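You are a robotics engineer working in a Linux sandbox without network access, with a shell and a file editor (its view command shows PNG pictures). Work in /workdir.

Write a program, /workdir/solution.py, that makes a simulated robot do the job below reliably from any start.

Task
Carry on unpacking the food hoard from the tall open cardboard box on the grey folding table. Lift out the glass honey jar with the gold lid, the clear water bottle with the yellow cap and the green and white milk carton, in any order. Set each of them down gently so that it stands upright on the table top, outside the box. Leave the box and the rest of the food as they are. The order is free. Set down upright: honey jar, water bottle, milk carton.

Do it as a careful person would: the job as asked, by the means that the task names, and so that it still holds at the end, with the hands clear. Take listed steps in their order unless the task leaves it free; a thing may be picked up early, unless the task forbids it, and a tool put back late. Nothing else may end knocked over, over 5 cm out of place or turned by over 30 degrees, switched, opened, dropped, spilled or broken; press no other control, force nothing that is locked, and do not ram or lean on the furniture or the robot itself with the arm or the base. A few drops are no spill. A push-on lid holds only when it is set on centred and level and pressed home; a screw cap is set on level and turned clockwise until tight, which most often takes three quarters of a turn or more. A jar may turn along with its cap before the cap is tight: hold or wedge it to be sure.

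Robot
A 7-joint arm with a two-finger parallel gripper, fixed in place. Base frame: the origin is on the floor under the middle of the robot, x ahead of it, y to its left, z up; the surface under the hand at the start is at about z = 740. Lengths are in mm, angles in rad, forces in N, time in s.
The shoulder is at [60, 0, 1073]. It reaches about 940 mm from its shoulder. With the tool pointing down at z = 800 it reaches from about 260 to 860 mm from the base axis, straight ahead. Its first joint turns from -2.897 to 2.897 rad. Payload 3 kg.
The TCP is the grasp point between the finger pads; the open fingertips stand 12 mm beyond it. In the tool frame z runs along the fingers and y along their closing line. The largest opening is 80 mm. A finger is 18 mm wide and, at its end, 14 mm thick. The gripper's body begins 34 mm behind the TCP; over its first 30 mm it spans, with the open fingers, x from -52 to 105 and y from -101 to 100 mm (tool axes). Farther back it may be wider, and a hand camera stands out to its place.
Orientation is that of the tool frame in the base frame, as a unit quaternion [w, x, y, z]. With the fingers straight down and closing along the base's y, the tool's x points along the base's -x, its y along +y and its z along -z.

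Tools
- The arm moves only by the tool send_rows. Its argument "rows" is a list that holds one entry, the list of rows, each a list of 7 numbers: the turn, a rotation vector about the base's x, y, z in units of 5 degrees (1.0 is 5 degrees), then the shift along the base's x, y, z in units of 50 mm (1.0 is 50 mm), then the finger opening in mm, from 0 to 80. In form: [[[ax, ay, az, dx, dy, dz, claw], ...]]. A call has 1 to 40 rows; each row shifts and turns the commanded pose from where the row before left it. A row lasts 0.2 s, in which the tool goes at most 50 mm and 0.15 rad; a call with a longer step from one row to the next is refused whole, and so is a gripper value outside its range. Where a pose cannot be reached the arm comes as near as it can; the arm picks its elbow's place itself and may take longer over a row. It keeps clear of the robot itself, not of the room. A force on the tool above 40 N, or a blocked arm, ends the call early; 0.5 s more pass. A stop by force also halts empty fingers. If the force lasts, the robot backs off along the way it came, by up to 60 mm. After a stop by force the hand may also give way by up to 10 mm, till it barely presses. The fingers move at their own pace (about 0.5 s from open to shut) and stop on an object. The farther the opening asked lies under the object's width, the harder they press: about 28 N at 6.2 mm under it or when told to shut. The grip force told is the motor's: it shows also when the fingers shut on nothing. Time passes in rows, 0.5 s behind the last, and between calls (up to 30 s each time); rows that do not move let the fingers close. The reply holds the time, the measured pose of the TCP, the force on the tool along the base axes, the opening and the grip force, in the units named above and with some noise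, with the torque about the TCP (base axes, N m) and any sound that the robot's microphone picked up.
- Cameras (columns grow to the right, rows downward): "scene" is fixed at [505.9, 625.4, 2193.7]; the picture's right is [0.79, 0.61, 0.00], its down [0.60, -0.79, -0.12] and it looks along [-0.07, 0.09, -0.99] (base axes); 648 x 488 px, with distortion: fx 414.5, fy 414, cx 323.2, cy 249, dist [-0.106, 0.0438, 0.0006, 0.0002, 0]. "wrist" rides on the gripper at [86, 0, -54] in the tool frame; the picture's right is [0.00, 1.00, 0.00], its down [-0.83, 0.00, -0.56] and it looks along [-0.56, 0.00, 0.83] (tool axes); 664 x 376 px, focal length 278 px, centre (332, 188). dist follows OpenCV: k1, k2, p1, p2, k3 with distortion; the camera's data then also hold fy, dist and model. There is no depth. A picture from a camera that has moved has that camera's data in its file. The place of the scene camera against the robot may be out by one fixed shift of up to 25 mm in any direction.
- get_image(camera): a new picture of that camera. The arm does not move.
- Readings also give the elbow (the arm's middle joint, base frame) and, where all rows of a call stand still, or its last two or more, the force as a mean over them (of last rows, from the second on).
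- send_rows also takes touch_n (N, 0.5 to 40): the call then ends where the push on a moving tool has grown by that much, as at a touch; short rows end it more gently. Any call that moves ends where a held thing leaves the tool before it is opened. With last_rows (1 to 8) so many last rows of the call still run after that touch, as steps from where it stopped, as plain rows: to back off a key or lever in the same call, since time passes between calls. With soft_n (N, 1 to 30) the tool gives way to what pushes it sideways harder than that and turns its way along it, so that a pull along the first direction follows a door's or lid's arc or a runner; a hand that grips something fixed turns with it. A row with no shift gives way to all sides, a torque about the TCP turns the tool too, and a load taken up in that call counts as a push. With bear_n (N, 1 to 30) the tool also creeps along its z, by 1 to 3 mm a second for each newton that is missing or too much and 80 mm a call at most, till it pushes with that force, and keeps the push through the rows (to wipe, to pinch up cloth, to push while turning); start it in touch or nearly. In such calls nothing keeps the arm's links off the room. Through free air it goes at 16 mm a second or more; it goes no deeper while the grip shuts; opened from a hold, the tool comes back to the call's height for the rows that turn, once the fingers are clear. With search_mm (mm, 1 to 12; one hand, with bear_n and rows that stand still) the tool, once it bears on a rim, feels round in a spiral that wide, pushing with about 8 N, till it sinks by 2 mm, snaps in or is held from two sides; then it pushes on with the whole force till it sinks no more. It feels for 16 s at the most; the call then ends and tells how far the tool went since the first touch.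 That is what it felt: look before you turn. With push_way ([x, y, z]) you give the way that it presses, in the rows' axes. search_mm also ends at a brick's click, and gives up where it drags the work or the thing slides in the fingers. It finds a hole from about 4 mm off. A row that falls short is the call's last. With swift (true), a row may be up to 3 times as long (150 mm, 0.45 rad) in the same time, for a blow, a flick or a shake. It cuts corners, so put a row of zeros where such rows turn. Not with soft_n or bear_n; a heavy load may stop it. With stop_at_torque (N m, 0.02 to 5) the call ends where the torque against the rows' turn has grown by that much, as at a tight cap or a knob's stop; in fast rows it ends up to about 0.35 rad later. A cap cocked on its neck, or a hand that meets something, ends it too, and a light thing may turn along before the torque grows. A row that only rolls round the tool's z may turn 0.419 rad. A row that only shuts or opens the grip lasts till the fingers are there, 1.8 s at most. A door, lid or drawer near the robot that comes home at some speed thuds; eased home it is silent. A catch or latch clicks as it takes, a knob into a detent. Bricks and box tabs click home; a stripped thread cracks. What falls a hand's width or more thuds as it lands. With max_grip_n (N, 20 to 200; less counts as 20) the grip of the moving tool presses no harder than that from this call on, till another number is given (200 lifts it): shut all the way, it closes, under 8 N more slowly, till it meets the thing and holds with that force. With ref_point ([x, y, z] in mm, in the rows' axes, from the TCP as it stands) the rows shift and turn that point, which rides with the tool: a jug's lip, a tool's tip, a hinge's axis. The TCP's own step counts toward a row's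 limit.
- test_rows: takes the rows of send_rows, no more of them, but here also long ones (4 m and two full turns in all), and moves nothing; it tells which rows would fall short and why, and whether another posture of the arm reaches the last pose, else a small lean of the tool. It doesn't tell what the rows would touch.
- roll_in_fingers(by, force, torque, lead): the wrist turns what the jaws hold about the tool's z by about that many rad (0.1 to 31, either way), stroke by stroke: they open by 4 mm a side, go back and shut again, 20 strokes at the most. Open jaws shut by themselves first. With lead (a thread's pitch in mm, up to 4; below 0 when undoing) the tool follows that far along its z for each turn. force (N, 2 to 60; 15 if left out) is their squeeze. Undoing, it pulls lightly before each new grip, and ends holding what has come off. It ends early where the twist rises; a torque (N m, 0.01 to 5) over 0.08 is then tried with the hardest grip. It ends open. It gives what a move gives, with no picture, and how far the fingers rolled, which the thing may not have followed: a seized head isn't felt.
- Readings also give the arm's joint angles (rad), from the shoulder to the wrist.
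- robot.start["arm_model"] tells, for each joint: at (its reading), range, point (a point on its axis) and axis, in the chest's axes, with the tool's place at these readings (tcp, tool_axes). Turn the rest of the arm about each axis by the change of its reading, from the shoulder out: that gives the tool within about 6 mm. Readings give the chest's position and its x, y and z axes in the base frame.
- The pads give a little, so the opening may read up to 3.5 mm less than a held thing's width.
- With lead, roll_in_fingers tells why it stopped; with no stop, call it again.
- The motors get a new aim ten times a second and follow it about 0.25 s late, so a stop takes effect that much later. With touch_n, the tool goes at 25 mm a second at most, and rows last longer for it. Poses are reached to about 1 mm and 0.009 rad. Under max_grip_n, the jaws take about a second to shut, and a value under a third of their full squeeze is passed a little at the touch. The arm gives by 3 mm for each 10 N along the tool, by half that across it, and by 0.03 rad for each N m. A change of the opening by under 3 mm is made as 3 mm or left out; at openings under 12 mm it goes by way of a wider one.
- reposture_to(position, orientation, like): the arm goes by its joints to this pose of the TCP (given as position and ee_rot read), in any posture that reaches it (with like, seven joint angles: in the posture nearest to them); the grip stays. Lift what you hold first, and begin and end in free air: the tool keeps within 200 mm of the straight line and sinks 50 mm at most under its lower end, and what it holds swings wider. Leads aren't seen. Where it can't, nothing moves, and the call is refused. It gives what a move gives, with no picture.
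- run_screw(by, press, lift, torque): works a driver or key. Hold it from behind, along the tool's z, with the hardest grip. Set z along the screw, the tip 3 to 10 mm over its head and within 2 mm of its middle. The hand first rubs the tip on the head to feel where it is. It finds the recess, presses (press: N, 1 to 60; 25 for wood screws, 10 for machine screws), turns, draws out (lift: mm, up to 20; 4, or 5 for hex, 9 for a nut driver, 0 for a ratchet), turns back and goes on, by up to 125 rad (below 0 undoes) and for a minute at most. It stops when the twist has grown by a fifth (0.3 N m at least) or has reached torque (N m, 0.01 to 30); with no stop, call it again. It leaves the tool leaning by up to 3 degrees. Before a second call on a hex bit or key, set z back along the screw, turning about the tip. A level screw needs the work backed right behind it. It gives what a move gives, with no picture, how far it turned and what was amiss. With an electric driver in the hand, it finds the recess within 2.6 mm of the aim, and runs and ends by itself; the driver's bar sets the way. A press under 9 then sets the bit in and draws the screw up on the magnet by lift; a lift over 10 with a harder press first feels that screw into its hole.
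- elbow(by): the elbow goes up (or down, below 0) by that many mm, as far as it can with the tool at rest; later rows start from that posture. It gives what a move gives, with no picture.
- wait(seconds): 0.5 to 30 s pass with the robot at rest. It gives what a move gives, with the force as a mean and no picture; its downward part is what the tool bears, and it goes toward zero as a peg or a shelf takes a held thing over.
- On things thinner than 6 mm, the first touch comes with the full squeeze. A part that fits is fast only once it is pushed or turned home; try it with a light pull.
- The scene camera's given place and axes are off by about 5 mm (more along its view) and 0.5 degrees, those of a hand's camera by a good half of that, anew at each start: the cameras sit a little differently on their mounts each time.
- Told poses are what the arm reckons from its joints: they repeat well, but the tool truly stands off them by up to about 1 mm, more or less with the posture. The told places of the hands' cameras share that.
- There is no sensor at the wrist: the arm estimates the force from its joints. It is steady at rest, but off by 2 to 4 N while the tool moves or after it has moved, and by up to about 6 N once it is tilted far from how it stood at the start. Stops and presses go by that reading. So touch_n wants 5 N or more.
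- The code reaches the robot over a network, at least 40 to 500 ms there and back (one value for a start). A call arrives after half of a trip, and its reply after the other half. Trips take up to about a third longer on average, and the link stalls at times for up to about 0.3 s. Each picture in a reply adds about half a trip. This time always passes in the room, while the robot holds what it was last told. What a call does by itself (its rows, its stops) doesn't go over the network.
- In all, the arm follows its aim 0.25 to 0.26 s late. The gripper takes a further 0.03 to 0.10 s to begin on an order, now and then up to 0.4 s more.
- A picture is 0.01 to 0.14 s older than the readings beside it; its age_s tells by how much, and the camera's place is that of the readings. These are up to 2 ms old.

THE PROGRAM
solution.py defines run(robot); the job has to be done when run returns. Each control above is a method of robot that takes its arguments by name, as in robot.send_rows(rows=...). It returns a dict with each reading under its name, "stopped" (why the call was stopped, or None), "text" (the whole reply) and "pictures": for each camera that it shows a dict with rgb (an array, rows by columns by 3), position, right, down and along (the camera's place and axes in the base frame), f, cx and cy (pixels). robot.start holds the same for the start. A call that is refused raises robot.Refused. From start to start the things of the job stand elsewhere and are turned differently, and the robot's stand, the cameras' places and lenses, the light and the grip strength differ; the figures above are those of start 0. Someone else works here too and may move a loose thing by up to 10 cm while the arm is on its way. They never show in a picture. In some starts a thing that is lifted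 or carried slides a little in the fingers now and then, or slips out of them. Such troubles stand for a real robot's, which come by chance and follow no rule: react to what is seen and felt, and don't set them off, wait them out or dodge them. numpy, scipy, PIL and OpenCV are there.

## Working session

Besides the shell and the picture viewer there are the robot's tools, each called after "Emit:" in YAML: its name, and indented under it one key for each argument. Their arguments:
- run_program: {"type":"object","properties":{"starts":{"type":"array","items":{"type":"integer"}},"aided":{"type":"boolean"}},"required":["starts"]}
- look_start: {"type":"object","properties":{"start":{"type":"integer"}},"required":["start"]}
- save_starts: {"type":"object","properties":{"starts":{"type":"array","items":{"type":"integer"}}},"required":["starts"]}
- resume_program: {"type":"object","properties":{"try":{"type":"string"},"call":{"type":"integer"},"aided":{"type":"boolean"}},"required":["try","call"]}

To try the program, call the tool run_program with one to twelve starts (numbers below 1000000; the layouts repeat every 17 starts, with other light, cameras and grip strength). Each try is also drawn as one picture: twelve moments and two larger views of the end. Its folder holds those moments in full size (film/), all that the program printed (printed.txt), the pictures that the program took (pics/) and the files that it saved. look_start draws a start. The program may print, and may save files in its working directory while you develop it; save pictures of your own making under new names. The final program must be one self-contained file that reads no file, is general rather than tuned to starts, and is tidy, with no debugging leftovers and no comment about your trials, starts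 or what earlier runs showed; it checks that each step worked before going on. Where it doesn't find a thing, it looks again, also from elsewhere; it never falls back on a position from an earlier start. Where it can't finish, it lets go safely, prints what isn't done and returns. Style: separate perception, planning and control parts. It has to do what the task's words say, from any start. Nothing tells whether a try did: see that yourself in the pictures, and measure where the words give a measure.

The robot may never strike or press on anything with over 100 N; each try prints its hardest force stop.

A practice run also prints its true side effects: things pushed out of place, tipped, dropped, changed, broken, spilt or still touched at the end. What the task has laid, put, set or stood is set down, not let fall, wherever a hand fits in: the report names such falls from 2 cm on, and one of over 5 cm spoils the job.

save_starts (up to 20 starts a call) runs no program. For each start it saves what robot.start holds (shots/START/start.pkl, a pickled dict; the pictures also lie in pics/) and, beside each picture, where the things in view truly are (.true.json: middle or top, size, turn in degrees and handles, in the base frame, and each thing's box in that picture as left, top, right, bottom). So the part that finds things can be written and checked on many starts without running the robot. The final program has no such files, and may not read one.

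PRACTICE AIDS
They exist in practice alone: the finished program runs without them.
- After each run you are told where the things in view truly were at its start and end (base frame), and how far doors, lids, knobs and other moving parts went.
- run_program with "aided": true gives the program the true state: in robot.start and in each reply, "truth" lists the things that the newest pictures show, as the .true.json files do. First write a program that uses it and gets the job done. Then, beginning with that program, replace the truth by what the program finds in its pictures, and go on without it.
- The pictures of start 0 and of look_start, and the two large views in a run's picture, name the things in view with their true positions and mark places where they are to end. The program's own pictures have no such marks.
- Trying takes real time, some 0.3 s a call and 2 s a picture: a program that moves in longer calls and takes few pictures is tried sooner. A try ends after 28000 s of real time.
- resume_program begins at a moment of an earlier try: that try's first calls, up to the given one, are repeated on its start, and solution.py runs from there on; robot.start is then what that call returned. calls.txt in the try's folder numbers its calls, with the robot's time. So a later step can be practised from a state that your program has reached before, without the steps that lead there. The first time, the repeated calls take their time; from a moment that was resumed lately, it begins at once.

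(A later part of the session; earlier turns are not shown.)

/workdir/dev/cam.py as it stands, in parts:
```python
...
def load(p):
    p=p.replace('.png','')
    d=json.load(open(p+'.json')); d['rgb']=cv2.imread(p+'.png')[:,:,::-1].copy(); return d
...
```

```bash
mkdir -p /workdir/dev/src; cd /workdir/dev/src; cat > 00_head.py <<'EOF'
"""Lift the honey jar, the water bottle and the milk carton out of the box and stand them on the table.

Lengths are in mm, angles in rad, forces in N; places are in the robot's base frame.
"""
import itertools
from dataclasses import dataclass, replace

import cv2
import numpy as np
from scipy import ndimage, optimize
from scipy.spatial.transform import Rotation

# ======================================================================================
# The things
# ======================================================================================

TABLE_Z = 740.0
UP = np.array([0.0, 0.0, 1.0])


def heading_vector(angle):
    angle = np.asarray(angle, float)
    return np.stack([np.cos(angle), np.sin(angle), np.zeros_like(angle)], -1)


def wrap(angle, period=2 * np.pi):
    return (angle + period / 2) % period - period / 2


def prism(centre, yaw, half_length, half_width, radius, low, high):
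    """An upright prism over a rectangle that is grown by a radius."""
    return [centre[0], centre[1], yaw, half_length, half_width, radius, low, high]


@dataclass(frozen=True)
class Kind:
    name: str
    height: float        # from the foot to the top of the lid or cap
    parts: tuple         # (half length, half width, radius, low, high) above the foot
    grip_width: float
    grip_depths: tuple   # deepest and shallowest place of the pads' middle under the top

    @property
    def is_round(self):
        return self.parts[0][0] == 0

    @property
    def radius(self):
        half_length, half_width, radius = self.parts[0][:3]
        return float(np.hypot(half_length, half_width)) + radius


JAR = Kind("honey jar", 100.0, ((0, 0, 35, 0, 72), (0, 0, 30, 72, 100)), 60.0, (13.0, 8.0))
BOTTLE = Kind("water bottle", 217.0, ((0, 0, 32, 0, 160), (0, 0, 23, 160, 183), (0, 0, 16, 183, 217)),
              31.0, (17.0, 9.0))
CARTON = Kind("milk carton", 207.0, ((45, 30.5, 0, 0, 190), (0, 0, 15, 190, 207)), 61.0, (30.0, 12.0))
KINDS = (JAR, BOTTLE, CARTON)


@dataclass(frozen=True)
class Thing:
    kind: Kind
    top: np.ndarray      # middle of the top of its lid or cap
    yaw: float = 0.0     # heading of its long side

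    @property
    def foot_z(self):
        return self.top[2] - self.kind.height

    def prisms(self):
        return [prism(self.top, self.yaw, a, b, r, self.foot_z + low, self.foot_z + high)
                for a, b, r, low, high in self.kind.parts]


@dataclass(frozen=True)
class Box:
    """The open box; its lid lies folded out flat, with the tuck flap standing up at its edge."""
    centre: np.ndarray   # middle of the opening, at the height of the rim
    lid_heading: float

    HEIGHT, HALF_WIDTH, HALF_LENGTH, LID_WIDTH, FLAP_HEIGHT, WALL = 290.0, 74.0, 156.0, 142.0, 36.0, 4.0

    def local(self, points):
        offset = np.asarray(points)[..., :2] - self.centre[:2]
        c, s = np.cos(self.lid_heading), np.sin(self.lid_heading)
        return offset[..., 0] * c + offset[..., 1] * s, offset[..., 1] * c - offset[..., 0] * s

    def holds(self, point):
        across, along = self.local(point)
        return abs(across) < self.HALF_WIDTH and abs(along) < self.HALF_LENGTH

    def prisms(self):
        w, n, t, rim = self.HALF_WIDTH, self.HALF_LENGTH, self.WALL / 2, self.centre[2]
        floor = rim - self.HEIGHT
        slabs = [(w - t, 0, t, n, floor, rim), (t - w, 0, t, n, floor, rim),
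                 (0, n - t, w, t, floor, rim), (0, t - n, w, t, floor, rim),
                 (w + self.LID_WIDTH / 2, 0, self.LID_WIDTH / 2, n + 6, rim - 8, rim),
                 (w + self.LID_WIDTH, 0, 8, n + 6, rim - 8, rim + self.FLAP_HEIGHT),
                 (-w - 17, 0, 17, 32, rim - 35, rim)]
        out, side = heading_vector(self.lid_heading), heading_vector(self.lid_heading + np.pi / 2)
        return [prism(self.centre + u * out + v * side, self.lid_heading, a, b, 0, low, high)
                for u, v, a, b, low, high in slabs]

EOF
cat > 20_plan.py <<'EOF'

# ======================================================================================
# Planning
# ======================================================================================
# A pose is [x, y, z, heading, lean]: the TCP, the heading of the hand's camera side, and how far
# the fingers lean from straight down toward that heading. The closing line is always level.

PAD_MIDDLE, PAD_HALF = 3.0, 9.0      # the pads' middle beyond the TCP, and half their side
FULL_OPENING = 80.0
HOVER = 70.0                         # height above a grasp from which the hand comes down


def tool_axes(poses):
    """Rotation matrices (columns: the tool's x, y, z) of poses."""
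    poses = np.asarray(poses, float)
    ahead, lean = heading_vector(poses[..., 3]), poses[..., 4:5]
    z = ahead * np.sin(lean) - UP * np.cos(lean)
    x = ahead * np.cos(lean) + UP * np.sin(lean)
    return np.stack([x, np.cross(z, x), z], -1)


def shifted(pose, shift):
    return np.concatenate([pose[:3] + shift, pose[3:]])


def poses_along(waypoints, step=20.0):
    """Poses at short intervals on the straight legs between waypoints."""
    poses = [np.asarray(waypoints[0], float)[None]]
    for a, b in zip(waypoints, waypoints[1:]):
        length = max(np.linalg.norm(b[:3] - a[:3]), 150 * np.abs(b[3:] - a[3:]).max())
        poses.append(np.linspace(a, b, int(length / step) + 2)[1:])
    return np.concatenate(poses)


def clearance(centres, sizes, prisms):
    """Least distance between bodies and upright prisms, for each pose.

    centres is (poses, bodies, 3); sizes gives each body as an upright cylinder with a rounded skin:
    (radius, half height, skin).
    """
    least = np.full(len(centres), np.inf)
    for x, y, yaw, half_length, half_width, radius, low, high in prisms:
        dx, dy = centres[..., 0] - x, centres[..., 1] - y
        u = np.abs(dx * np.cos(yaw) + dy * np.sin(yaw)) - half_length
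        v = np.abs(dy * np.cos(yaw) - dx * np.sin(yaw)) - half_width
        level = np.hypot(np.maximum(u, 0), np.maximum(v, 0)) + np.minimum(np.maximum(u, v), 0) - radius - sizes[:, 0]
        upright = np.abs(centres[..., 2] - (low + high) / 2) - (high - low) / 2 - sizes[:, 1]
        gap = np.hypot(np.maximum(level, 0), np.maximum(upright, 0)) + np.minimum(np.maximum(level, upright), 0)
        least = np.minimum(least, (gap - sizes[:, 2]).min(1))
    return least


def lattice(xs, ys, zs, skin):
    return np.array([[x, y, z, skin] for x in xs for y in ys for z in zs], float)


class ArmModel:
    """Reach and bulk of the arm with its elbow up."""

    REACH_MARGIN, JOINT_MARGIN = 14.0, 0.12
    HAND = np.concatenate([lattice((-52, -35, -17, 0, 17, 35), np.linspace(-101, 101, 11), (-34,), 3),
                           lattice((-52, 35), np.linspace(-101, 101, 11), (-64,), 3),
                           lattice((0,), np.linspace(-75, 75, 5), (-75,), 36),
                           lattice((55, 72, 90), (0,), (-55,), 24),
                           lattice((-42,), (-42,), (-128,), 36),
                           lattice((0,), (0,), (-110, -150, -195, -235), 56)])

    def __init__(self, start):
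        model = start["arm_model"]
        points = np.array(model["point"]) + np.array(start["chest position"])
        tcp = np.array(model["tcp"]) + np.array(start["chest position"])
        self.shoulder, self.ranges = points[1], np.array(model["range"])
        self.upper = np.linalg.norm(points[3] - points[1])
        self.fore = np.linalg.norm(points[5] - points[3])
        self.fore_bend = np.arccos(np.dot(points[5] - points[3], model["axis"][4]) / self.fore)
        to_wrist, tool_z = points[5] - tcp, np.array(model["tool_axes"][2])
        self.tool_length = -np.dot(to_wrist, tool_z)
        self.wrist_offset = np.linalg.norm(to_wrist + self.tool_length * tool_z)

    def bearing(self, points):
        offset = np.asarray(points)[..., :2] - self.shoulder[:2]
        return np.arctan2(offset[..., 1], offset[..., 0])

    def _posture(self, poses):
        """The wrist, the forearm's axis, the wrist's axis and whether the arm gets there."""
        axes = tool_axes(poses)
        z = axes[..., 2]
        hub = poses[:, :3] - self.tool_length * z
        outward = heading_vector(self.bearing(hub))
        outward -= z * np.sum(outward * z, 1, keepdims=True)
        outward /= np.linalg.norm(outward, axis=1, keepdims=True)
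        wrist = hub - self.wrist_offset * outward
        span = wrist - self.shoulder
        distance = np.linalg.norm(span, axis=1)
        cosine = (self.fore ** 2 + distance ** 2 - self.upper ** 2) / (2 * self.fore * distance)
        rise = np.arcsin(span[:, 2] / distance) - np.arccos(np.clip(cosine, -1, 1)) - self.fore_bend
        forearm = heading_vector(self.bearing(wrist)) * np.cos(rise)[:, None] + UP * np.sin(rise)[:, None]
        bend = np.arctan2(np.sum(forearm * outward, 1), np.sum(forearm * z, 1))
        twist = -np.pi - (poses[:, 3] - self.bearing(hub))
        reached = ((distance < self.upper + self.fore - self.REACH_MARGIN) & (distance > 0.38 * (self.upper + self.fore))
                   & (bend > self.ranges[5, 0] + 2 * self.JOINT_MARGIN)
                   & (twist > self.ranges[6, 0] + self.JOINT_MARGIN) & (twist < self.ranges[6, 1] - self.JOINT_MARGIN))
        return wrist, forearm, np.cross(outward, z), reached

    def reaches(self, poses):
        return self._posture(np.atleast_2d(poses))[3]

    def hand_clearance(self, poses, prisms, opening):
        """Clearance of the fingers and the hand."""
        inner = opening / 2
        fingers = np.concatenate([lattice((-PAD_HALF, 0, PAD_HALF), side * (inner + np.linspace(0, thick, 5)), (z,), 0)
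                                  for side in (-1, 1) for z, thick in ((12, 14), (3, 15), (-6, 19), (-20, 34))])
        bodies = np.concatenate([fingers, self.HAND])
        centres = poses[:, None, :3] + np.einsum("nij,bj->nbi", tool_axes(poses), bodies[:, :3])
        return clearance(centres, np.column_stack([np.zeros((len(bodies), 2)), bodies[:, 3]]), prisms)

    def arm_clearance(self, poses, prisms):
        """Clearance of the wrist and the forearm, which bulges to the left."""
        wrist, forearm, left, _ = self._posture(poses)
        balls = np.array([(0, 0, 66), (60, 0, 64), (130, 0, 64), (200, 0, 66), (270, 0, 70), (340, 0, 80),
                          (0, 80, 58), (60, 85, 48), (130, 70, 46)], float)
        centres = wrist[:, None] - balls[:, :1] * forearm[:, None] + balls[:, 1:2] * left[:, None]
        return clearance(centres, np.column_stack([np.zeros((len(balls), 2)), balls[:, 2]]), prisms)

    def clearance(self, poses, prisms, opening=FULL_OPENING):
        """Clearance of the whole arm; minus infinity where it does not reach."""
        poses = np.atleast_2d(poses)
        gap = np.minimum(self.hand_clearance(poses, prisms, opening), self.arm_clearance(poses, prisms))
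        return np.where(self.reaches(poses), gap, -np.inf)


@dataclass(frozen=True)
class Grasp:
    thing: Thing
    pose: np.ndarray
    opening: float
    stops_at_rim: bool   # the box's rim keeps the fingers from going deeper

    @property
    def hang(self):
        """How far the thing's foot is under the TCP."""
        return self.pose[2] - self.thing.foot_z

    def carried_to(self, pose):
        """The thing when the hand has taken it to a pose."""
        turn = pose[3] - self.pose[3]
        offset = Rotation.from_rotvec(turn * UP).apply(self.thing.top - self.pose[:3])
        return replace(self.thing, top=pose[:3] + offset, yaw=self.thing.yaw + turn)

    def load_clearance(self, poses, prisms):
        kind = self.thing.kind
        half_length, half_width = kind.parts[0][:2]
        offsets = np.array([0.0] if kind.is_round else [-half_length / 2, half_length / 2])
        radius = kind.radius if kind.is_round else np.hypot(half_length / 2, half_width)
        middle = poses[:, :3] + (kind.height / 2 - self.hang) * UP
        centres = middle[:, None] + offsets[:, None] * heading_vector(poses[:, 3])[:, None]
        return clearance(centres, np.array([[radius, kind.height / 2, 0.0]] * len(offsets)), prisms)


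@dataclass(frozen=True)
class Transfer:
    grasp: Grasp
    route: list          # poses from above the grasp to above the place
    place: np.ndarray    # the pose at which the thing stands on the table
    merit: float


class Planner:
    """Chooses grasps, places on the table, routes between them, and the order of the things."""

    LEANS = np.radians(np.arange(0, 51, 5))
    OVERFLY = 28.0       # gap between a carried thing's foot and what it passes over
    LEAST_GAP, AMPLE_GAP = 15.0, 55.0

    def __init__(self, arm):
        self.arm = arm

    @staticmethod
    def obstacles(box, things):
        return box.prisms() + [part for thing in things for part in thing.prisms()]

    def _headings(self, thing):
        bearing = self.arm.bearing(thing.top)
        if thing.kind.is_round:
            return bearing + np.radians([0, -15, 15, -30, -60, -90, -120])
        nearest = bearing + wrap(thing.yaw - bearing, np.pi)
        return np.array([nearest, nearest - np.pi])

    def _deepest_grasp(self, thing, heading, lean, box, others):
        kind = thing.kind
        opening = min(FULL_OPENING, kind.grip_width + 26)
        finger = tool_axes([0, 0, 0, heading, lean])[:, 2]
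        depths = np.arange(kind.grip_depths[0], kind.grip_depths[1] - 0.1, -1.0)
        poses = np.array([[*(thing.top - depth * UP - PAD_MIDDLE * finger), heading, lean] for depth in depths])
        clear_of_box = self.arm.clearance(poses, box.prisms(), opening) > 0.9
        clear_of_things = self.arm.clearance(poses, [p for t in (thing, *others) for p in t.prisms()], opening) > 0.9
        usable = np.flatnonzero(clear_of_box & clear_of_things)
        if not len(usable):
            return None
        first = usable[0]
        return Grasp(thing, poses[first], opening, first > 0 and bool(clear_of_things[first - 1]))

    def grasps(self, thing, box, others):
        """Grasps from which the thing can be lifted straight out, the most upright hand first."""
        prisms = self.obstacles(box, others)
        for lean in self.LEANS:
            for heading in self._headings(thing):
                grasp = self._deepest_grasp(thing, heading, lean, box, others)
                if grasp is None:
                    continue
                lift = poses_along([grasp.pose, self._lifted(grasp, box)], 10.0)
                if self.arm.clearance(lift, prisms, grasp.opening).min() > 0:
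                    yield grasp
                    break

    def _lifted(self, grasp, box):
        rise = box.centre[2] + self.OVERFLY - grasp.thing.foot_z if box.holds(grasp.thing.top) else 0.0
        return shifted(grasp.pose, max(rise, HOVER) * UP)

    def _gaps(self, grasp, poses, prisms):
        return np.minimum(self.arm.clearance(poses, prisms, grasp.opening), grasp.load_clearance(poses, prisms))

    def route(self, grasp, start, place, box, prisms):
        """Waypoints from the lifted pose to above the place, or None."""
        above_all = max(part[7] for part in prisms) + self.OVERFLY + grasp.hang
        inward = -heading_vector(self.arm.bearing(start))
        for height in sorted({start[2], max(start[2], above_all)}):
            end = shifted(place, (height - place[2]) * UP)
            for draw_in in (0.0, 50.0, 100.0):
                via = shifted(start, draw_in * inward + (height - start[2]) * UP)
                waypoints = [start, end] if np.allclose(via, start) else [start, via, end]
                gaps = self._gaps(grasp, poses_along(waypoints, 15.0), prisms)
                if gaps.min() > min(self.LEAST_GAP, gaps[0] - 2) and np.isfinite(gaps[0]):
                    return waypoints
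        return None

    def transfers(self, grasp, box, others, table, start=None):
        """Ways to stand the grasped thing on the table, the best first."""
        start = self._lifted(grasp, box) if start is None else start
        prisms = self.obstacles(box, others)
        spots, room = table.spots(grasp.thing.kind.radius + self.LEAST_GAP + 10)
        bearing = self.arm.bearing(spots)
        twist = grasp.pose[3] - self.arm.bearing(grasp.pose)
        places = np.concatenate([np.column_stack([spots, np.full(len(spots), TABLE_Z + grasp.hang), bearing + turn,
                                                  np.full(len(spots), grasp.pose[4])])
                                 for turn in sorted({0.0, twist if grasp.pose[4] < 0.3 else 0.0})])
        gaps = np.resize(room, len(places)) - grasp.thing.kind.radius
        for share in (1.0, 0.0, 0.5, 0.25, 0.75, 0.125):
            keep = gaps > self.LEAST_GAP
            places, gaps = places[keep], gaps[keep]
            poses = places.copy()
            poses[:, 2] += share * (start[2] - poses[:, 2])
            gaps = np.minimum(gaps, self._gaps(grasp, poses, prisms))
        distance = np.linalg.norm(places[:, :2] - self.arm.shoulder[:2], axis=1)
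        way = np.linalg.norm(places[:, :2] - start[:2], axis=1)
        merit = np.minimum(gaps, self.AMPLE_GAP) + 0.03 * distance - 0.01 * way - 15 * grasp.pose[4]
        for index in np.argsort(-merit)[:40]:
            route = self.route(grasp, start, places[index], box, prisms) if gaps[index] > self.LEAST_GAP else None
            if route is not None:
                yield Transfer(grasp, route, places[index], merit[index])

    def best_transfer(self, thing, box, others, table):
        found = []
        for grasp in self.grasps(thing, box, others):
            found += itertools.islice(self.transfers(grasp, box, others, table), 1)
            if len(found) == 3:
                break
        return max(found, key=lambda transfer: transfer.merit, default=None)

    def sequence(self, waiting, box, standing, table):
        """Transfers for as many of the waiting things as can be had, in the order that leaves most room."""
        best, best_rank = [], (0, 0.0)
        for thing in waiting:
            rest = [other for other in waiting if other is not thing]
            transfer = self.best_transfer(thing, box, rest + standing, table)
            if transfer is None:
                continue
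            placed = transfer.grasp.carried_to(transfer.place)
            transfers = [transfer] + self.sequence(rest, box, standing + [placed], table)
            rank = (len(transfers), min(step.merit for step in transfers))
            if rank[0] > best_rank[0] or (rank[0] == best_rank[0] and rank[1] > best_rank[1] + 3):
                best, best_rank = transfers, rank
        return best

EOF
cat > ../truthstub.py <<'EOF'

# ---- development only ----
def truth_things(truth):
    out = {}
    for t in truth:
        k = {'honey jar': JAR, 'water bottle': BOTTLE, 'long life milk carton': CARTON}.get(t['name'])
        if k: out[k] = Thing(k, np.array([t['centre'][0], t['centre'][1], t['foot_top_z'][0] + k.height]), np.radians(t['yaw']))
    return out
def truth_box(things):
    c = things[CARTON]; y = c.yaw
    return Box(np.array([*(c.top - 15*heading_vector(y) - 110*heading_vector(y+np.pi/2))[:2], 1030.]), y)
class TruthTable:
    def __init__(s, truth, box):
        t = [x for x in truth if x['name']=='folding table'][0]
        g = np.stack(np.meshgrid(np.arange(-900,1000,20.), np.arange(-1000,1000,20.)),-1).reshape(-1,2)
        P = np.column_stack([g, np.full(len(g),760.)])[:,None]; z=np.zeros((1,3))
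        y = np.radians(t['yaw'])
        inside = -clearance(P, z, [prism(t['top'], y, 590-60, 350-60, 60, -1e4, 1e4)])
        tray = box.centre - 370*heading_vector(box.lid_heading) + 50*heading_vector(box.lid_heading+np.pi/2)
        d = clearance(P, z, [prism(tray, box.lid_heading, 65, 95, 0, 0, 1e4), prism(box.centre+70*heading_vector(box.lid_heading), box.lid_heading, 150, 160, 0, 0, 1e4)])
        s.g, s.room = g, np.minimum(inside, d)
    def spots(s, room):
        k = s.room > room
        return s.g[k], s.room[k]
EOF
cd /workdir; cat > dev/testplan.py <<'EOF'
import sys, pickle, json, time
src=''.join(open(f).read() for f in ['dev/src/00_head.py','dev/src/20_plan.py','dev/truthstub.py'])
exec(src)
for i in range(17):
    st=pickle.load(open(f'shots/{i}/start.pkl','rb')); tr=json.load(open(f'shots/{i}/pics/000_scene.true.json'))['things']
    th=truth_things(tr); box=truth_box(th); tab=TruthTable(tr,box); arm=ArmModel(st); pl=Planner(arm)
    t=time.time(); seq=pl.sequence([th[k] for k in KINDS],box,[],tab)
    print(i,'%.1fs'%(time.time()-t),' | '.join('%s l%d h%d z%d%s ->%s D%d m%d r%d'%(s.grasp.thing.kind.name.split()[1][:3],round(np.degrees(s.grasp.pose[4])),np.degrees(s.grasp.pose[3]-arm.bearing(s.grasp.pose)),s.grasp.pose[2],'R' if s.grasp.stops_at_rim else '',s.place[:2].astype(int),np.linalg.norm(s.place[:2]-[60,0]),s.merit,len(s.route)) for s in seq))
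EOF
python3 dev/testplan.py
```

```text
0 21.7s jar l0 h0 z1053 ->[320 680] D728 m74 r2 | bot l5 h0 z1056 ->[180 680] D690 m69 r2 | car l0 h14 z1043R ->[180 500] D514 m65 r3
1 9.9s jar l25 h0 z1052 ->[400 760] D832 m70 r2 | bot l45 h0 z1060 ->[280 800] D829 m62 r2 | car l35 h12 z1046R ->[300 640] D683 m61 r2
2 11.6s jar l5 h0 z1052 ->[-340  640] D754 m72 r2 | bot l20 h0 z1058 ->[-400  520] D694 m65 r2 | car l10 h8 z1044R ->[-260  460] D560 m64 r3
3 4.1s jar l25 h0 z1052 ->[-320 -740] D831 m67 r2 | bot l10 h0 z1055 ->[   0 -680] D682 m35 r2
4 8.3s jar l0 h0 z1053 ->[ 60 640] D640 m70 r2 | car l10 h1 z1044R ->[160 700] D707 m45 r3 | bot l5 h0 z1055 ->[ 40 540] D540 m38 r3
5 9.1s car l0 h1 z1043R ->[140 660] D664 m48 r3 | jar l0 h0 z1053 ->[ 40 540] D540 m37 r2 | bot l20 h0 z1055 ->[240 740] D761 m37 r2
6 5.6s jar l30 h0 z1052 ->[340 800] D847 m69 r2 | car l35 h9 z1046R ->[200 760] D772 m62 r3 | bot l45 h0 z1055 ->[240 620] D645 m57 r2
7 8.6s jar l0 h0 z1053 ->[160 720] D726 m73 r2 | car l5 h4 z1043R ->[ 60 640] D640 m52 r3 | bot l25 h0 z1055 ->[260 760] D785 m43 r2
8 10.6s car l0 h5 z1043R ->[160 660] D667 m70 r3 | jar l5 h0 z1052 ->[ 60 540] D540 m50 r2 | bot l5 h0 z1055 ->[ 20 640] D641 m47 r2
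9 12.7s jar l5 h0 z1052 ->[340 700] D753 m73 r2 | bot l20 h0 z1058 ->[220 740] D757 m67 r2 | car l15 h14 z1044R ->[240 580] D607 m64 r2
10 10.3s jar l0 h0 z1053 ->[700 360] D734 m74 r2 | bot l0 h0 z1056 ->[580 400] D656 m70 r2 | car l0 h9 z1043R ->[440 360] D523 m65 r3
11 9.3s jar l0 h0 z1053 ->[280 700] D733 m74 r2 | bot l5 h0 z1056 ->[140 680] D684 m69 r2 | car l0 h11 z1043R ->[220 580] D601 m54 r2
12 11.1s jar l0 h0 z1053 ->[700 360] D734 m74 r2 | bot l0 h0 z1056 ->[580 400] D656 m70 r2 | car l0 h9 z1043R ->[440 360] D523 m65 r3
13 11.1s jar l0 h0 z1053 ->[320 680] D728 m73 r2 | bot l0 h0 z1056 ->[180 660] D670 m70 r2 | car l0 h16 z1043R ->[180 480] D494 m64 r3
14 14.5s jar l0 h0 z1053 ->[320 680] D728 m73 r2 | bot l10 h0 z1057 ->[180 700] D710 m68 r2 | car l5 h15 z1043R ->[220 560] D582 m66 r2
15 10.0s jar l15 h0 z1052 ->[-320  700] D796 m71 r2 | bot l30 h0 z1059 ->[-400  600] D756 m64 r2 | car l20 h8 z1045R ->[-280  520] D621 m63 r3
16 13.6s jar l15 h0 z1052 ->[300 760] D796 m71 r2 | bot l30 h0 z1059 ->[180 740] D749 m64 r2 | car l25 h9 z1045R ->[200 580] D596 m61 r3
```

```bash
cd /workdir/dev/src; cat > 30_hand.py <<'EOF'

# ======================================================================================
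# Control
# ======================================================================================

class Hand:
    """Moves the gripper along poses and keeps the last reading."""

    ROW_TURN, ROW_SHIFT, ROW_TIME, MOST_ROWS = np.radians(5.0), 50.0, 0.2, 40
    SWEEP = 330.0        # a turn by one rad takes as long as a shift by this much

    def __init__(self, robot, arm):
        self.robot, self.arm = robot, arm
        self.reading = robot.start
        self.claw = FULL_OPENING
        self._aim, self._aim_turn = self.position, self.rotation

    @property
    def position(self):
        return np.array(self.reading["position"], float)

    @property
    def rotation(self):
        w, x, y, z = self.reading["ee_rot"]
        return Rotation.from_quat([x, y, z, w])

    @property
    def pose(self):
        """The commanded pose, with the heading counted the way the last joint is wound."""
        x, y, z = self._aim_turn.as_matrix().T
        wound = self.arm.bearing(self._aim) - np.pi - self.reading["joint angles"][6]
        heading = wound + wrap(np.arctan2(y[0], -y[1]) - wound)
        return np.array([*self._aim, heading, np.arctan2(x[2], -z[2])])

    def _rows(self, poses):
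        turns = Rotation.concatenate([self._aim_turn, Rotation.from_matrix(tool_axes(poses))])
        shifts = np.diff(np.vstack([self._aim, poses[:, :3]]), axis=0)
        steps = (turns[1:] * turns[:-1].inv()).as_rotvec()
        return np.column_stack([steps / self.ROW_TURN, shifts / self.ROW_SHIFT, np.full(len(poses), self.claw)]).tolist()

    def _timed(self, waypoints, speed):
        """One pose a row along the waypoints, easing in and out."""
        points = np.array([self.pose, *waypoints])
        legs = np.diff(points, axis=0)
        lengths = np.maximum(np.linalg.norm(legs[:, :3], axis=1), self.SWEEP * np.linalg.norm(legs[:, 3:], axis=1))
        marks = np.concatenate([[0.0], np.cumsum(lengths + 1e-6)])
        count = int(np.ceil(marks[-1] / (speed * self.ROW_TIME))) + 2
        pace = np.minimum(np.minimum(np.arange(1, count + 1), np.arange(count, 0, -1)), 3.0) if count > 4 else np.ones(count)
        along = marks[-1] * np.cumsum(pace) / pace.sum()
        return np.column_stack([np.interp(along, marks, column) for column in points.T])

    def move(self, *waypoints, speed=200.0, touch=None):
        """Goes through the waypoints; returns why it stopped early, or None."""
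        poses = self._timed(waypoints, speed)
        options = {"touch_n": touch} if touch else {}
        for first in range(0, len(poses), self.MOST_ROWS):
            part = poses[first:first + self.MOST_ROWS]
            self.reading = self.robot.send_rows(rows=[self._rows(part)], **options)
            if self.reading["stopped"]:
                self._aim, self._aim_turn = self.position, self.rotation
                return self.reading["stopped"]
            self._aim, self._aim_turn = part[-1, :3], Rotation.from_matrix(tool_axes(part[-1]))
            self._follow_reading()
        return None

    def _follow_reading(self):
        """Lets the reckoned aim drift toward the readings, so that errors do not add up."""
        self._aim = self._aim + 0.4 * (self.position - self._aim)
        self._aim_turn = Rotation.from_rotvec(0.4 * (self.rotation * self._aim_turn.inv()).as_rotvec()) * self._aim_turn

    def grip(self, opening):
        """Sets the fingers and returns the opening that they come to."""
        self.claw = opening
        self.reading = self.robot.send_rows(rows=[[[0, 0, 0, 0, 0, 0, opening]] * 3])
        return self.reading["opening"]

    def weight(self):
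        """What the hand bears, at rest."""
        self.reading = self.robot.wait(seconds=0.5)
        return -self.reading["wrist_force"][2]

    def picture(self, camera="wrist"):
        return self.robot.get_image(camera=camera)["pictures"][camera]

EOF
cat > ../aided_main.py <<'EOF'
import json, pickle
CAM = np.array([86.,0,-54]); DOWN = np.radians(34.0)
def look_pose(arm, cam):
    cam = np.array(cam, float)
    while True:
        h = arm.bearing(cam); p = np.array([*cam, h, DOWN]); p[:3] -= tool_axes(p) @ CAM
        if arm.reaches(p)[0]: return p
        cam -= 10*heading_vector(h)
def run(robot):
    arm = ArmModel(robot.start); hand = Hand(robot, arm); pl = Planner(arm)
    th = truth_things(robot.start['truth']); box = truth_box(th); table = TruthTable(robot.start['truth'], box)
    log = []
    def snap(tag, cam='wrist'):
        r = robot.get_image(camera=cam); pic = dict(r['pictures'][cam]); pic['rgb'] = cv2.imencode('.png', pic['rgb'])[1]
        log.append(dict(tag=tag, cam=cam, pic=pic, truth=r['truth'], position=hand.reading['position'], ee_rot=hand.reading['ee_rot'], opening=hand.reading['opening']))
        return r['truth']
    def tt(truth, kind):
        n = {JAR:'honey jar', BOTTLE:'water bottle', CARTON:'long life milk carton'}[kind]
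        for t in truth:
            if t['name']==n: return t
    def show(tag, kind, stop=None):
        t = tt(hand.reading['truth'], kind); r = hand.reading
        if t: print('  ', tag, 'tcp', r['position'], 'rel', np.round(np.array(t['centre'])-hand.position), 'tilt', t['tilt'], 'open', r['opening'], 'F', r['wrist_force'], 't', r['time_s'], (stop or '')[:150], r.get('sound',''), r.get('heard',''))
        else: print('  ', tag, 'unseen', r['position'], r['opening'], stop)
    p = hand.pose; hand.move(shifted(p, max(0, 1250-p[2])*UP))
    mid = box.centre + 70*heading_vector(box.lid_heading); side = heading_vector(box.lid_heading+np.pi/2)
    for tag, c in [('A', mid+350*UP), ('B', box.centre+250*UP+90*side), ('C', box.centre+250*UP-90*side)]:
        s = hand.move(look_pose(arm, c)); truth = snap(tag)
        if s: print('STOP', s)
    waiting = [th[k] for k in KINDS]; standing = []
    seq = pl.sequence(waiting, box, standing, table)
    hand.move(look_pose(arm, [*seq[0].place[:2], 1380])); snap('D'); snap('D','scene')
    for T in seq:
        g = T.grasp; k = g.thing.kind
        print(k.name, np.round(g.pose,2), np.round(T.place))
        hand.move(look_pose(arm, [*g.thing.top[:2], 1250])); truth = snap('close:'+k.name)
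        now = truth_things(truth).get(k)
        if now is None or np.linalg.norm(now.top-g.thing.top) > 3: print('MOVED', k.name, g.thing.top, tt(truth,k))
        hand.claw = g.opening
        hand.move(shifted(g.pose, HOVER*UP)); truth = snap('hover:'+k.name)
        now = truth_things(truth).get(k)
        if now is None or np.linalg.norm(now.top-g.thing.top) > 3:
            print('MOVED', k.name, g.thing.top, tt(truth,k)); snap('moved','scene'); break
        hand.move(shifted(g.pose, 22*UP), speed=100)
        s = hand.move(shifted(g.pose, -5*UP*g.stops_at_rim), speed=10, touch=6)
        if s: hand.move(shifted(hand.pose, 1.0*UP))
        show('down', k, s)
        hand.grip(0); snap('grip:'+k.name); show('grip', k)
        s = hand.move(shifted(hand.pose, 12*UP), speed=25); show('up12', k, s)
        for f in (0.35, 0.7, 1.0):
            if s: break
            s = hand.move(g.pose + f*(T.route[0]-g.pose), speed=100); show('lift', k, s)
        snap('lifted:'+k.name); snap('lifted:'+k.name, 'scene')
        if not s: s = hand.move(*T.route[1:], speed=150); show('carry', k, s)
        if not s: s = hand.move(shifted(T.place, 30*UP), speed=150); show('lower', k, s)
        snap('low:'+k.name)
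        if s:
            print(hand.reading['text']); hand.weight(); show('lost', k); snap('lost','scene'); hand.grip(80); hand.move(shifted(hand.pose, 60*UP)); snap('lost'); show('lost', k); break
        s = hand.move(shifted(T.place, -12*UP), speed=8, touch=7); show('touch', k, s and 'touch')
        hand.grip(80); hand.move(shifted(hand.pose, HOVER*UP), speed=100); snap('placed:'+k.name); show('placed', k)
        hand.move(T.route[-1])
    pickle.dump(log, open('log.pkl','wb'))
EOF
cd /workdir; cat dev/src/00_head.py dev/src/20_plan.py dev/src/30_hand.py dev/truthstub.py dev/aided_main.py > solution.py
```

```text
(no output)
```

Emit:
run_program:
  starts: [0,1,6]
  aided: true

```text
start 0: the program ran to its end; ended at 129 s after 72 calls; force stops 0; side effects: none; picture: runs/008_start0/film.png
truly, at the start (base frame, mm): honey jar middle [519.0, 479.0, 1011.0], turned -135.0 degrees; folding table top [555.0, 774.0, 740.0], turned -135.0 degrees; water bottle middle [616.0, 410.0, 960.0], turned -135.0 degrees; long life milk carton middle [636.0, 333.0, 955.0], turned -135.0 degrees; tuck flap middle [408.0, 278.0, 1047.0], turned to 3.0 degrees (shut 0.0, open 90.0); cardboard box lid middle [464.0, 325.0, 1029.0], turned to 180.1 degrees (shut 0.0, open 180.0); lid middle [519.0, 479.0, 1056.0], turned -135.0 degrees; lid middle [616.0, 410.0, 1063.0], turned -135.0 degrees; lid middle [636.0, 333.0, 1054.0], turned -135.0 degrees; can of kidney beans middle [523.0, 484.0, 908.0], turned -25.0 degrees
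truly, at the end (base frame, mm): honey jar middle [320.0, 679.0, 788.0], turned -112.0 degrees; folding table top [555.0, 774.0, 740.0], turned -135.0 degrees; water bottle middle [180.0, 677.0, 846.0], turned -92.0 degrees; long life milk carton middle [636.0, 333.0, 955.0], turned -135.0 degrees; lid middle [635.0, 333.0, 1054.0], turned -135.0 degrees; locking tongue middle [639.0, 489.0, 1017.0], turned to -6.0 degrees (shut 0.0, open 60.0); locking tab middle [631.0, 481.0, 1001.0], turned to -0.1 degrees (shut 0.0, open 90.0); cardboard box lid middle [464.0, 325.0, 1028.0], turned to 180.5 degrees (shut 0.0, open 180.0); tuck flap middle [408.0, 278.0, 1046.0], turned to 3.0 degrees (shut 0.0, open 90.0); tall cardboard box middle [569.0, 421.0, 885.0], turned -135.0 degrees; can of kidney beans middle [523.0, 484.0, 908.0], turned -25.0 degrees; can of tomatoes middle [636.0, 333.0, 798.0], turned -135.0 degrees; trail meal pouch middle [556.0, 434.0, 838.0], turned -135.0 degrees; can of tomatoes middle [616.0, 410.0, 798.0], turned -135.0 degrees; can of kidney beans middle [523.0, 484.0, 798.0], turned -95.0 degrees
truly, parts that move: tuck flap turns from 0 (shut) to 90 (open) degrees: 3 at the start, 3 to 3 on the way, 3 at the end; cardboard box lid turns from 0 (shut) to 180 (open) degrees: 180.1 at the start, 180.1 to 180.5 on the way, 180.5 at the end; locking tongue turns from 0 (shut) to 60 (open) degrees: -6 at the start, -6 to -6 on the way, -6 at the end; locking tab turns from 0 (shut) to 90 (open) degrees: -0 at the start, -0.1 to -0 on the way, -0.1 at the end
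.09840e+02 1.05699e+03 6.40000e-01 9.00000e-02] [180. 680. 944.   1.   0.]
   down tcp [615.6, 410.2, 1057.0] rel [  0.  -0. -97.] tilt 0 open 56.7 F [-0.4, -0.8, 1.7] t 78.4   
   grip tcp [615.7, 410.1, 1057.0] rel [  0.  -0. -97.] tilt 0 open 31.0 F [-0.2, -1.0, 1.8] t 80.0   
   up12 tcp [615.9, 410.1, 1068.5] rel [ -1.  -0. -98.] tilt 0 open 31.0 F [-1.1, -0.4, -5.5] t 81.8   
   lift tcp [615.7, 410.5, 1128.7] rel [ -1.  -0. -97.] tilt 0 open 31.0 F [-0.2, -0.7, -3.4] t 83.5   
   lift tcp [615.6, 410.2, 1200.3] rel [ -2.  -0. -97.] tilt 1 open 31.0 F [-0.4, -0.4, -2.9] t 85.3   
   lift tcp [615.7, 409.8, 1261.7] rel [ -2.   0. -97.] tilt 1 open 31.0 F [0.0, -1.3, -3.0] t 87.1   
   carry tcp [179.9, 680.7, 1261.8] rel [ -1.  -1. -97.] tilt 1 open 31.0 F [-0.2, -0.7, -2.1] t 92.2   
   lower tcp [180.9, 679.8, 973.9] rel [ -1.  -1. -97.] tilt 1 open 31.0 F [-1.7, -1.8, -2.7] t 95.2   
   touch tcp [180.3, 680.0, 943.8] rel [ -0.  -1. -97.] tilt 1 open 31.0 F [-0.1, -1.9, -3.1] t 100.9 touch  
   placed tcp [180.1, 679.5, 1013.6] rel [  -0.   -2. -168.] tilt 0 open 79.6 F [-0.9, -1.3, 1.5] t 104.3   
milk carton [6.360e+02 3.330e+02 1.043e+03 7.900e-01 0.000e+00] [180. 500. 930.   2.   0.]
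   down tcp [636.5, 333.2, 1042.1] rel [ -0.  -0. -87.] tilt 0 open 79.6 F [-0.8, -2.2, 0.6] t 120.5 stopped in row 16: the force on the tool changed by as much as was asked; the commanded pose now lies on the row's line, as far along as the tool got  
   grip tcp [636.8, 333.1, 1042.3] rel [ -1.  -0. -87.] tilt 0 open 59.2 F [0.2, -0.4, 0.7] t 121.9   
   up12 tcp [636.4, 333.3, 1056.1] rel [  -0.   -1. -102.] tilt 0 open 26.3 F [1.3, -0.9, 2.4] t 124.3 stopped in row 5: the held thing left the tool; the commanded pose is now the measured one  
time_s: 124.3
position: [636.4, 333.3, 1056.1]
ee_rot: [0.0, 0.924, 0.382, 0.002]
wrist_force: [1.3, -0.9, 2.4]
wrist_torque: [0.16, -0.07, 0.02]
opening: 26.3
gripper_force: 27.9
joint angles: [1.145, 0.48, -0.759, 1.592, 0.347, 1.208, -3.606]
elbow: [194.0, 157.9, 1326.0]
joints allow a turn about the tool's z of: [5.934, 0.0]
chest position: [0.1, 0.1, 1073.0]
chest axes: [[1.0, 0.0, 0.0], [0.0, 1.0, 0.0], [0.0, 0.0, 1.0]]
stopped in row 5: the held thing left the tool; the commanded pose is now the measured one
   lost tcp [636.4, 333.4, 1056.2] rel [  -0.   -1. -102.] tilt 0 open 26.3 F [1.8, -1.3, 2.9] t 126.0   
   lost tcp [636.5, 332.7, 1116.2] rel [  -0.    0. -161.] tilt 0 open 79.9 F [0.1, -0.3, 1.2] t 129.1

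start 1: the program ran to its end; ended at 142 s after 77 calls; force stops 0; side effects: none; picture: runs/008_start1/film.png
truly, at the start (base frame, mm): honey jar middle [642.0, 589.0, 1011.0], turned -135.0 degrees; folding table top [590.0, 739.0, 740.0], turned -135.0 degrees; water bottle middle [739.0, 520.0, 960.0], turned -135.0 degrees; long life milk carton middle [759.0, 443.0, 955.0], turned -135.0 degrees
truly, at the end (base frame, mm): honey jar middle [400.0, 762.0, 788.0], turned -114.0 degrees; folding table top [590.0, 739.0, 740.0], turned -135.0 degrees; water bottle middle [281.0, 802.0, 846.0], turned -98.0 degrees; long life milk carton middle [302.0, 642.0, 841.0], turned -110.0 degrees; lid middle [302.0, 642.0, 941.0], turned -110.0 degrees; lid middle [281.0, 802.0, 950.0], turned -98.0 degrees; tuck flap middle [531.0, 389.0, 1047.0], turned to 3.0 degrees (shut 0.0, open 90.0); cardboard box lid middle [587.0, 435.0, 1028.0], turned to 180.3 degrees (shut 0.0, open 180.0); lid middle [400.0, 762.0, 832.0], turned -114.0 degrees
truly, parts that move: cardboard box lid turns from 0 (shut) to 180 (open) degrees: 180.1 at the start, 180.1 to 180.3 on the way, 180.3 at the end; tuck flap turns from 0 (shut) to 90 (open) degrees: 3 at the start, 3 to 3 on the way, 3 at the end; locking tongue turns from 0 (shut) to 60 (open) degrees: -6 at the start, -6 to -6 on the way, -6 at the end; locking tab turns from 0 (shut) to 90 (open) degrees: -0 at the start, -0 to -0 on the way, -0 at the end
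.    2. -111.] tilt 0 open 80.0 F [1.2, 0.2, 1.1] t 59.1   
water bottle [7.37320e+02 5.18710e+02 1.06012e+03 6.50000e-01 7.90000e-01] [280. 800. 947.   1.   1.]
   down tcp [737.3, 519.3, 1059.4] rel [  2.   1. -99.] tilt 0 open 57.0 F [2.7, 1.1, 2.1] t 71.9   
   grip tcp [737.2, 519.4, 1059.6] rel [   2.    2. -100.] tilt 0 open 30.7 F [2.2, 1.7, 2.3] t 73.3   
   up12 tcp [737.3, 519.1, 1071.7] rel [   2.    1. -100.] tilt 0 open 30.7 F [1.1, 0.7, -4.2] t 75.2   
   lift tcp [737.5, 518.8, 1131.4] rel [  2.   1. -99.] tilt 0 open 30.7 F [2.7, 0.3, -2.7] t 77.0   
   lift tcp [737.4, 518.9, 1203.8] rel [   2.    1. -100.] tilt 0 open 30.7 F [2.2, 1.9, -4.1] t 78.9   
   lift tcp [737.6, 519.1, 1264.6] rel [   1.    1. -100.] tilt 0 open 30.7 F [1.2, 0.2, -1.9] t 80.7   
   carry tcp [280.2, 800.1, 1264.6] rel [   1.    2. -100.] tilt 0 open 30.7 F [0.0, -1.1, -2.2] t 86.0   
   lower tcp [280.1, 799.4, 977.0] rel [   1.    3. -100.] tilt 0 open 30.7 F [1.1, 0.1, -2.0] t 89.0   
   touch tcp [279.9, 799.7, 946.3] rel [  1.   2. -99.] tilt 0 open 30.7 F [0.5, 1.2, 0.3] t 94.8 touch  
   placed tcp [280.0, 799.8, 1016.1] rel [   1.    2. -170.] tilt 0 open 79.5 F [-0.4, 1.1, 2.0] t 98.3   
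milk carton [7.57780e+02 4.41780e+02 1.04646e+03 7.90000e-01 6.10000e-01] [300. 640. 933.   1.   1.]
   down tcp [757.6, 442.7, 1045.7] rel [  1.   0. -91.] tilt 0 open 79.5 F [1.4, 1.2, 1.9] t 113.8 stopped in row 16: the force on the tool changed by as much as was asked; the commanded pose now lies on the row's line, as far along as the tool got  
   grip tcp [757.5, 442.7, 1046.0] rel [  2.   1. -91.] tilt 0 open 58.9 F [1.1, 0.9, 1.0] t 115.2   
   up12 tcp [757.3, 441.8, 1056.9] rel [  2.   1. -91.] tilt 1 open 58.9 F [1.5, 0.5, -4.1] t 117.1   
   lift tcp [758.1, 441.8, 1118.1] rel [  2.   1. -91.] tilt 1 open 58.9 F [2.4, -0.3, -4.4] t 118.9   
   lift tcp [758.0, 441.4, 1189.6] rel [  2.   2. -91.] tilt 1 open 58.9 F [1.6, 1.1, -2.5] t 120.8   
   lift tcp [758.1, 441.6, 1251.8] rel [  2.   1. -91.] tilt 0 open 58.9 F [0.6, 0.3, -3.7] t 122.6   
   carry tcp [300.6, 640.8, 1251.5] rel [  1.   1. -90.] tilt 1 open 58.9 F [1.7, -0.8, -2.4] t 127.6   
   lower tcp [300.3, 640.3, 963.8] rel [  1.   2. -91.] tilt 0 open 58.9 F [2.6, -1.3, -2.2] t 130.7   
   touch tcp [300.5, 640.7, 932.6] rel [  0.   2. -91.] tilt 0 open 58.9 F [1.4, 0.1, -0.3] t 136.4 touch  
   placed tcp [300.2, 640.6, 1002.3] rel [   2.    1. -161.] tilt 0 open 79.9 F [0.5, 0.6, 1.1] t 139.7

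start 6: the program ran to its end; ended at 83 s after 49 calls; force stops 0; side effects: none; picture: runs/008_start6/film.png
truly, at the start (base frame, mm): honey jar middle [613.0, 631.0, 1011.0], turned -135.0 degrees; folding table top [555.0, 774.0, 740.0], turned -135.0 degrees; water bottle middle [710.0, 562.0, 960.0], turned -135.0 degrees; long life milk carton middle [730.0, 485.0, 955.0], turned -135.0 degrees; tuck flap middle [502.0, 430.0, 1047.0], turned to 3.0 degrees (shut 0.0, open 90.0); cardboard box lid middle [558.0, 477.0, 1029.0], turned to 180.1 degrees (shut 0.0, open 180.0); lid middle [730.0, 485.0, 1054.0], turned -135.0 degrees
truly, at the end (base frame, mm): honey jar middle [340.0, 803.0, 788.0], turned -113.0 degrees; folding table top [555.0, 774.0, 740.0], turned -135.0 degrees; water bottle middle [710.0, 562.0, 960.0], turned -135.0 degrees; long life milk carton middle [730.0, 487.0, 955.0], turned -136.0 degrees; lid middle [730.0, 487.0, 1054.0], turned -136.0 degrees; lid middle [710.0, 562.0, 1063.0], turned -135.0 degrees; locking tongue middle [733.0, 641.0, 1017.0], turned to -6.0 degrees (shut 0.0, open 60.0); locking tab middle [725.0, 633.0, 1001.0], turned to -0.1 degrees (shut 0.0, open 90.0); cardboard box lid middle [558.0, 477.0, 1028.0], turned to 180.5 degrees (shut 0.0, open 180.0); tuck flap middle [502.0, 430.0, 1046.0], turned to 3.0 degrees (shut 0.0, open 90.0); tall cardboard box middle [663.0, 573.0, 885.0], turned -135.0 degrees; can of kidney beans middle [617.0, 636.0, 908.0], turned -25.0 degrees; can of tomatoes middle [730.0, 485.0, 798.0], turned -135.0 degrees; trail meal pouch middle [650.0, 586.0, 838.0], turned -135.0 degrees; can of tomatoes middle [710.0, 562.0, 798.0], turned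 -135.0 degrees; plastic ruler middle [552.0, 351.0, 741.0], turned -134.0 degrees
truly, parts that move: tuck flap turns from 0 (shut) to 90 (open) degrees: 3 at the start, 3 to 3 on the way, 3 at the end; cardboard box lid turns from 0 (shut) to 180 (open) degrees: 180.1 at the start, 180.1 to 180.5 on the way, 180.5 at the end; locking tongue turns from 0 (shut) to 60 (open) degrees: -6 at the start, -6 to -6 on the way, -6 at the end; locking tab turns from 0 (shut) to 90 (open) degrees: -0 at the start, -0.1 to -0 on the way, -0.1 at the end
honey jar [6.1201e+02 6.2987e+02 1.0526e+03 8.5000e-01 5.2000e-01] [340. 800. 830.   1.   1.]
   down tcp [612.5, 629.7, 1052.3] rel [  0.   1. -41.] tilt 0 open 79.9 F [-2.1, 1.1, 0.6] t 34.2   
   grip tcp [612.6, 629.6, 1052.7] rel [  0.   1. -42.] tilt 0 open 58.7 F [-1.0, 1.3, -1.0] t 35.6   
   up12 tcp [611.8, 630.1, 1063.5] rel [  0.   2. -42.] tilt 0 open 58.7 F [-0.2, 1.2, -5.8] t 37.6   
   lift tcp [612.5, 629.9, 1085.7] rel [  0.   2. -42.] tilt 0 open 58.7 F [0.1, 1.3, -6.7] t 39.3   
   lift tcp [611.7, 629.6, 1119.0] rel [  0.   1. -41.] tilt 0 open 58.7 F [0.2, 2.8, -6.9] t 40.8   
   lift tcp [611.9, 629.8, 1147.6] rel [  0.   2. -42.] tilt 0 open 58.7 F [0.7, 0.9, -6.0] t 42.2   
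   carry tcp [340.4, 799.9, 1147.8] rel [ -0.   2. -42.] tilt 0 open 58.5 F [-0.9, -1.0, -6.9] t 46.1   
   lower tcp [340.3, 800.6, 859.0] rel [ -0.   1. -41.] tilt 0 open 58.5 F [0.8, 1.2, -5.4] t 49.2   
   touch tcp [340.4, 800.4, 829.6] rel [ -0.   2. -42.] tilt 0 open 58.5 F [-1.3, -0.6, -1.6] t 55.0 touch  
   placed tcp [340.3, 800.3, 899.4] rel [  -0.    3. -111.] tilt 0 open 79.5 F [-1.4, 2.4, -2.9] t 58.4   
milk carton [7.28780e+02 4.83780e+02 1.04646e+03 7.90000e-01 6.10000e-01] [200. 760. 933.   1.   1.]
   down tcp [728.9, 483.2, 1043.8] rel [  1.   2. -89.] tilt 0 open 79.5 F [-2.1, 1.3, 1.7] t 72.4   
   grip tcp [729.2, 482.9, 1043.5] rel [  1.   2. -88.] tilt 0 open 59.4 F [-1.8, 0.8, 1.0] t 73.8   
   up12 tcp [728.7, 484.1, 1059.0] rel [   1.    3. -104.] tilt 0 open 26.3 F [-2.6, 1.8, 1.5] t 76.7 stopped in row 5: the held thing left the tool; the commanded pose is now the measured one  
time_s: 76.7
position: [728.7, 484.1, 1059.0]
ee_rot: [-0.119, 0.88, 0.364, 0.281]
wrist_force: [-2.6, 1.8, 1.5]
wrist_torque: [-0.19, -0.55, -0.1]
opening: 26.3
gripper_force: 19.9
joint angles: [0.361, 0.667, 0.333, 1.395, -0.152, 0.499, -3.252]
elbow: [290.9, 116.0, 1273.0]
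joints allow a turn about the tool's z of: [5.934, -0.698]
chest position: [-0.0, 0.2, 1073.0]
chest axes: [[1.0, 0.0, 0.0001], [0.0, 1.0, 0.0], [-0.0001, 0.0, 1.0]]
stopped in row 5: the held thing left the tool; the commanded pose is now the measured one
   lost tcp [728.7, 484.1, 1059.0] rel [   1.    3. -104.] tilt 0 open 26.3 F [-2.7, 1.9, 1.4] t 78.7   
   lost tcp [728.5, 484.1, 1119.7] rel [   2.    3. -165.] tilt 0 open 79.7 F [0.0, 3.0, -1.9] t 82.8
```

```bash
cd /workdir; python3 - <<'EOF'
s=open('dev/aided_main.py').read()
s=s.replace("def run(robot):","LOG=open('log.txt','w')\ndef print(*a): LOG.write(' '.join(str(x) for x in a)+'\\n'); LOG.flush()\nnp.set_printoptions(suppress=True)\ndef run(robot):")
s=s.replace("'open', r['opening'],","'open', r['opening'], r['gripper_force'],")
s=s.replace("    for T in seq:\n","    tries = 0\n    while seq and tries < 8:\n        T = seq[0]; tries += 1\n")
s=s.replace("snap('lost'); show('lost', k); break","snap('lost'); show('lost', k); hand.move(shifted(hand.pose, max(0,1150-hand.pose[2])*UP)); continue")
s=s.replace("        hand.move(T.route[-1])\n","        hand.move(T.route[-1]); seq = seq[1:]\n")
s=s.replace("print(hand.reading['text']); ","print([l for l in hand.reading['text'].split('\\n') if 'sound' in l or 'hear' in l or 'thud' in l]); ")
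open('dev/aided_main.py','w').write(s)
EOF
cat dev/src/00_head.py dev/src/20_plan.py dev/src/30_hand.py dev/truthstub.py dev/aided_main.py > solution.py; ls runs/008_start0
```

```text
calls.txt
film
film.png
log.pkl
pics
printed.txt
solution.py
```

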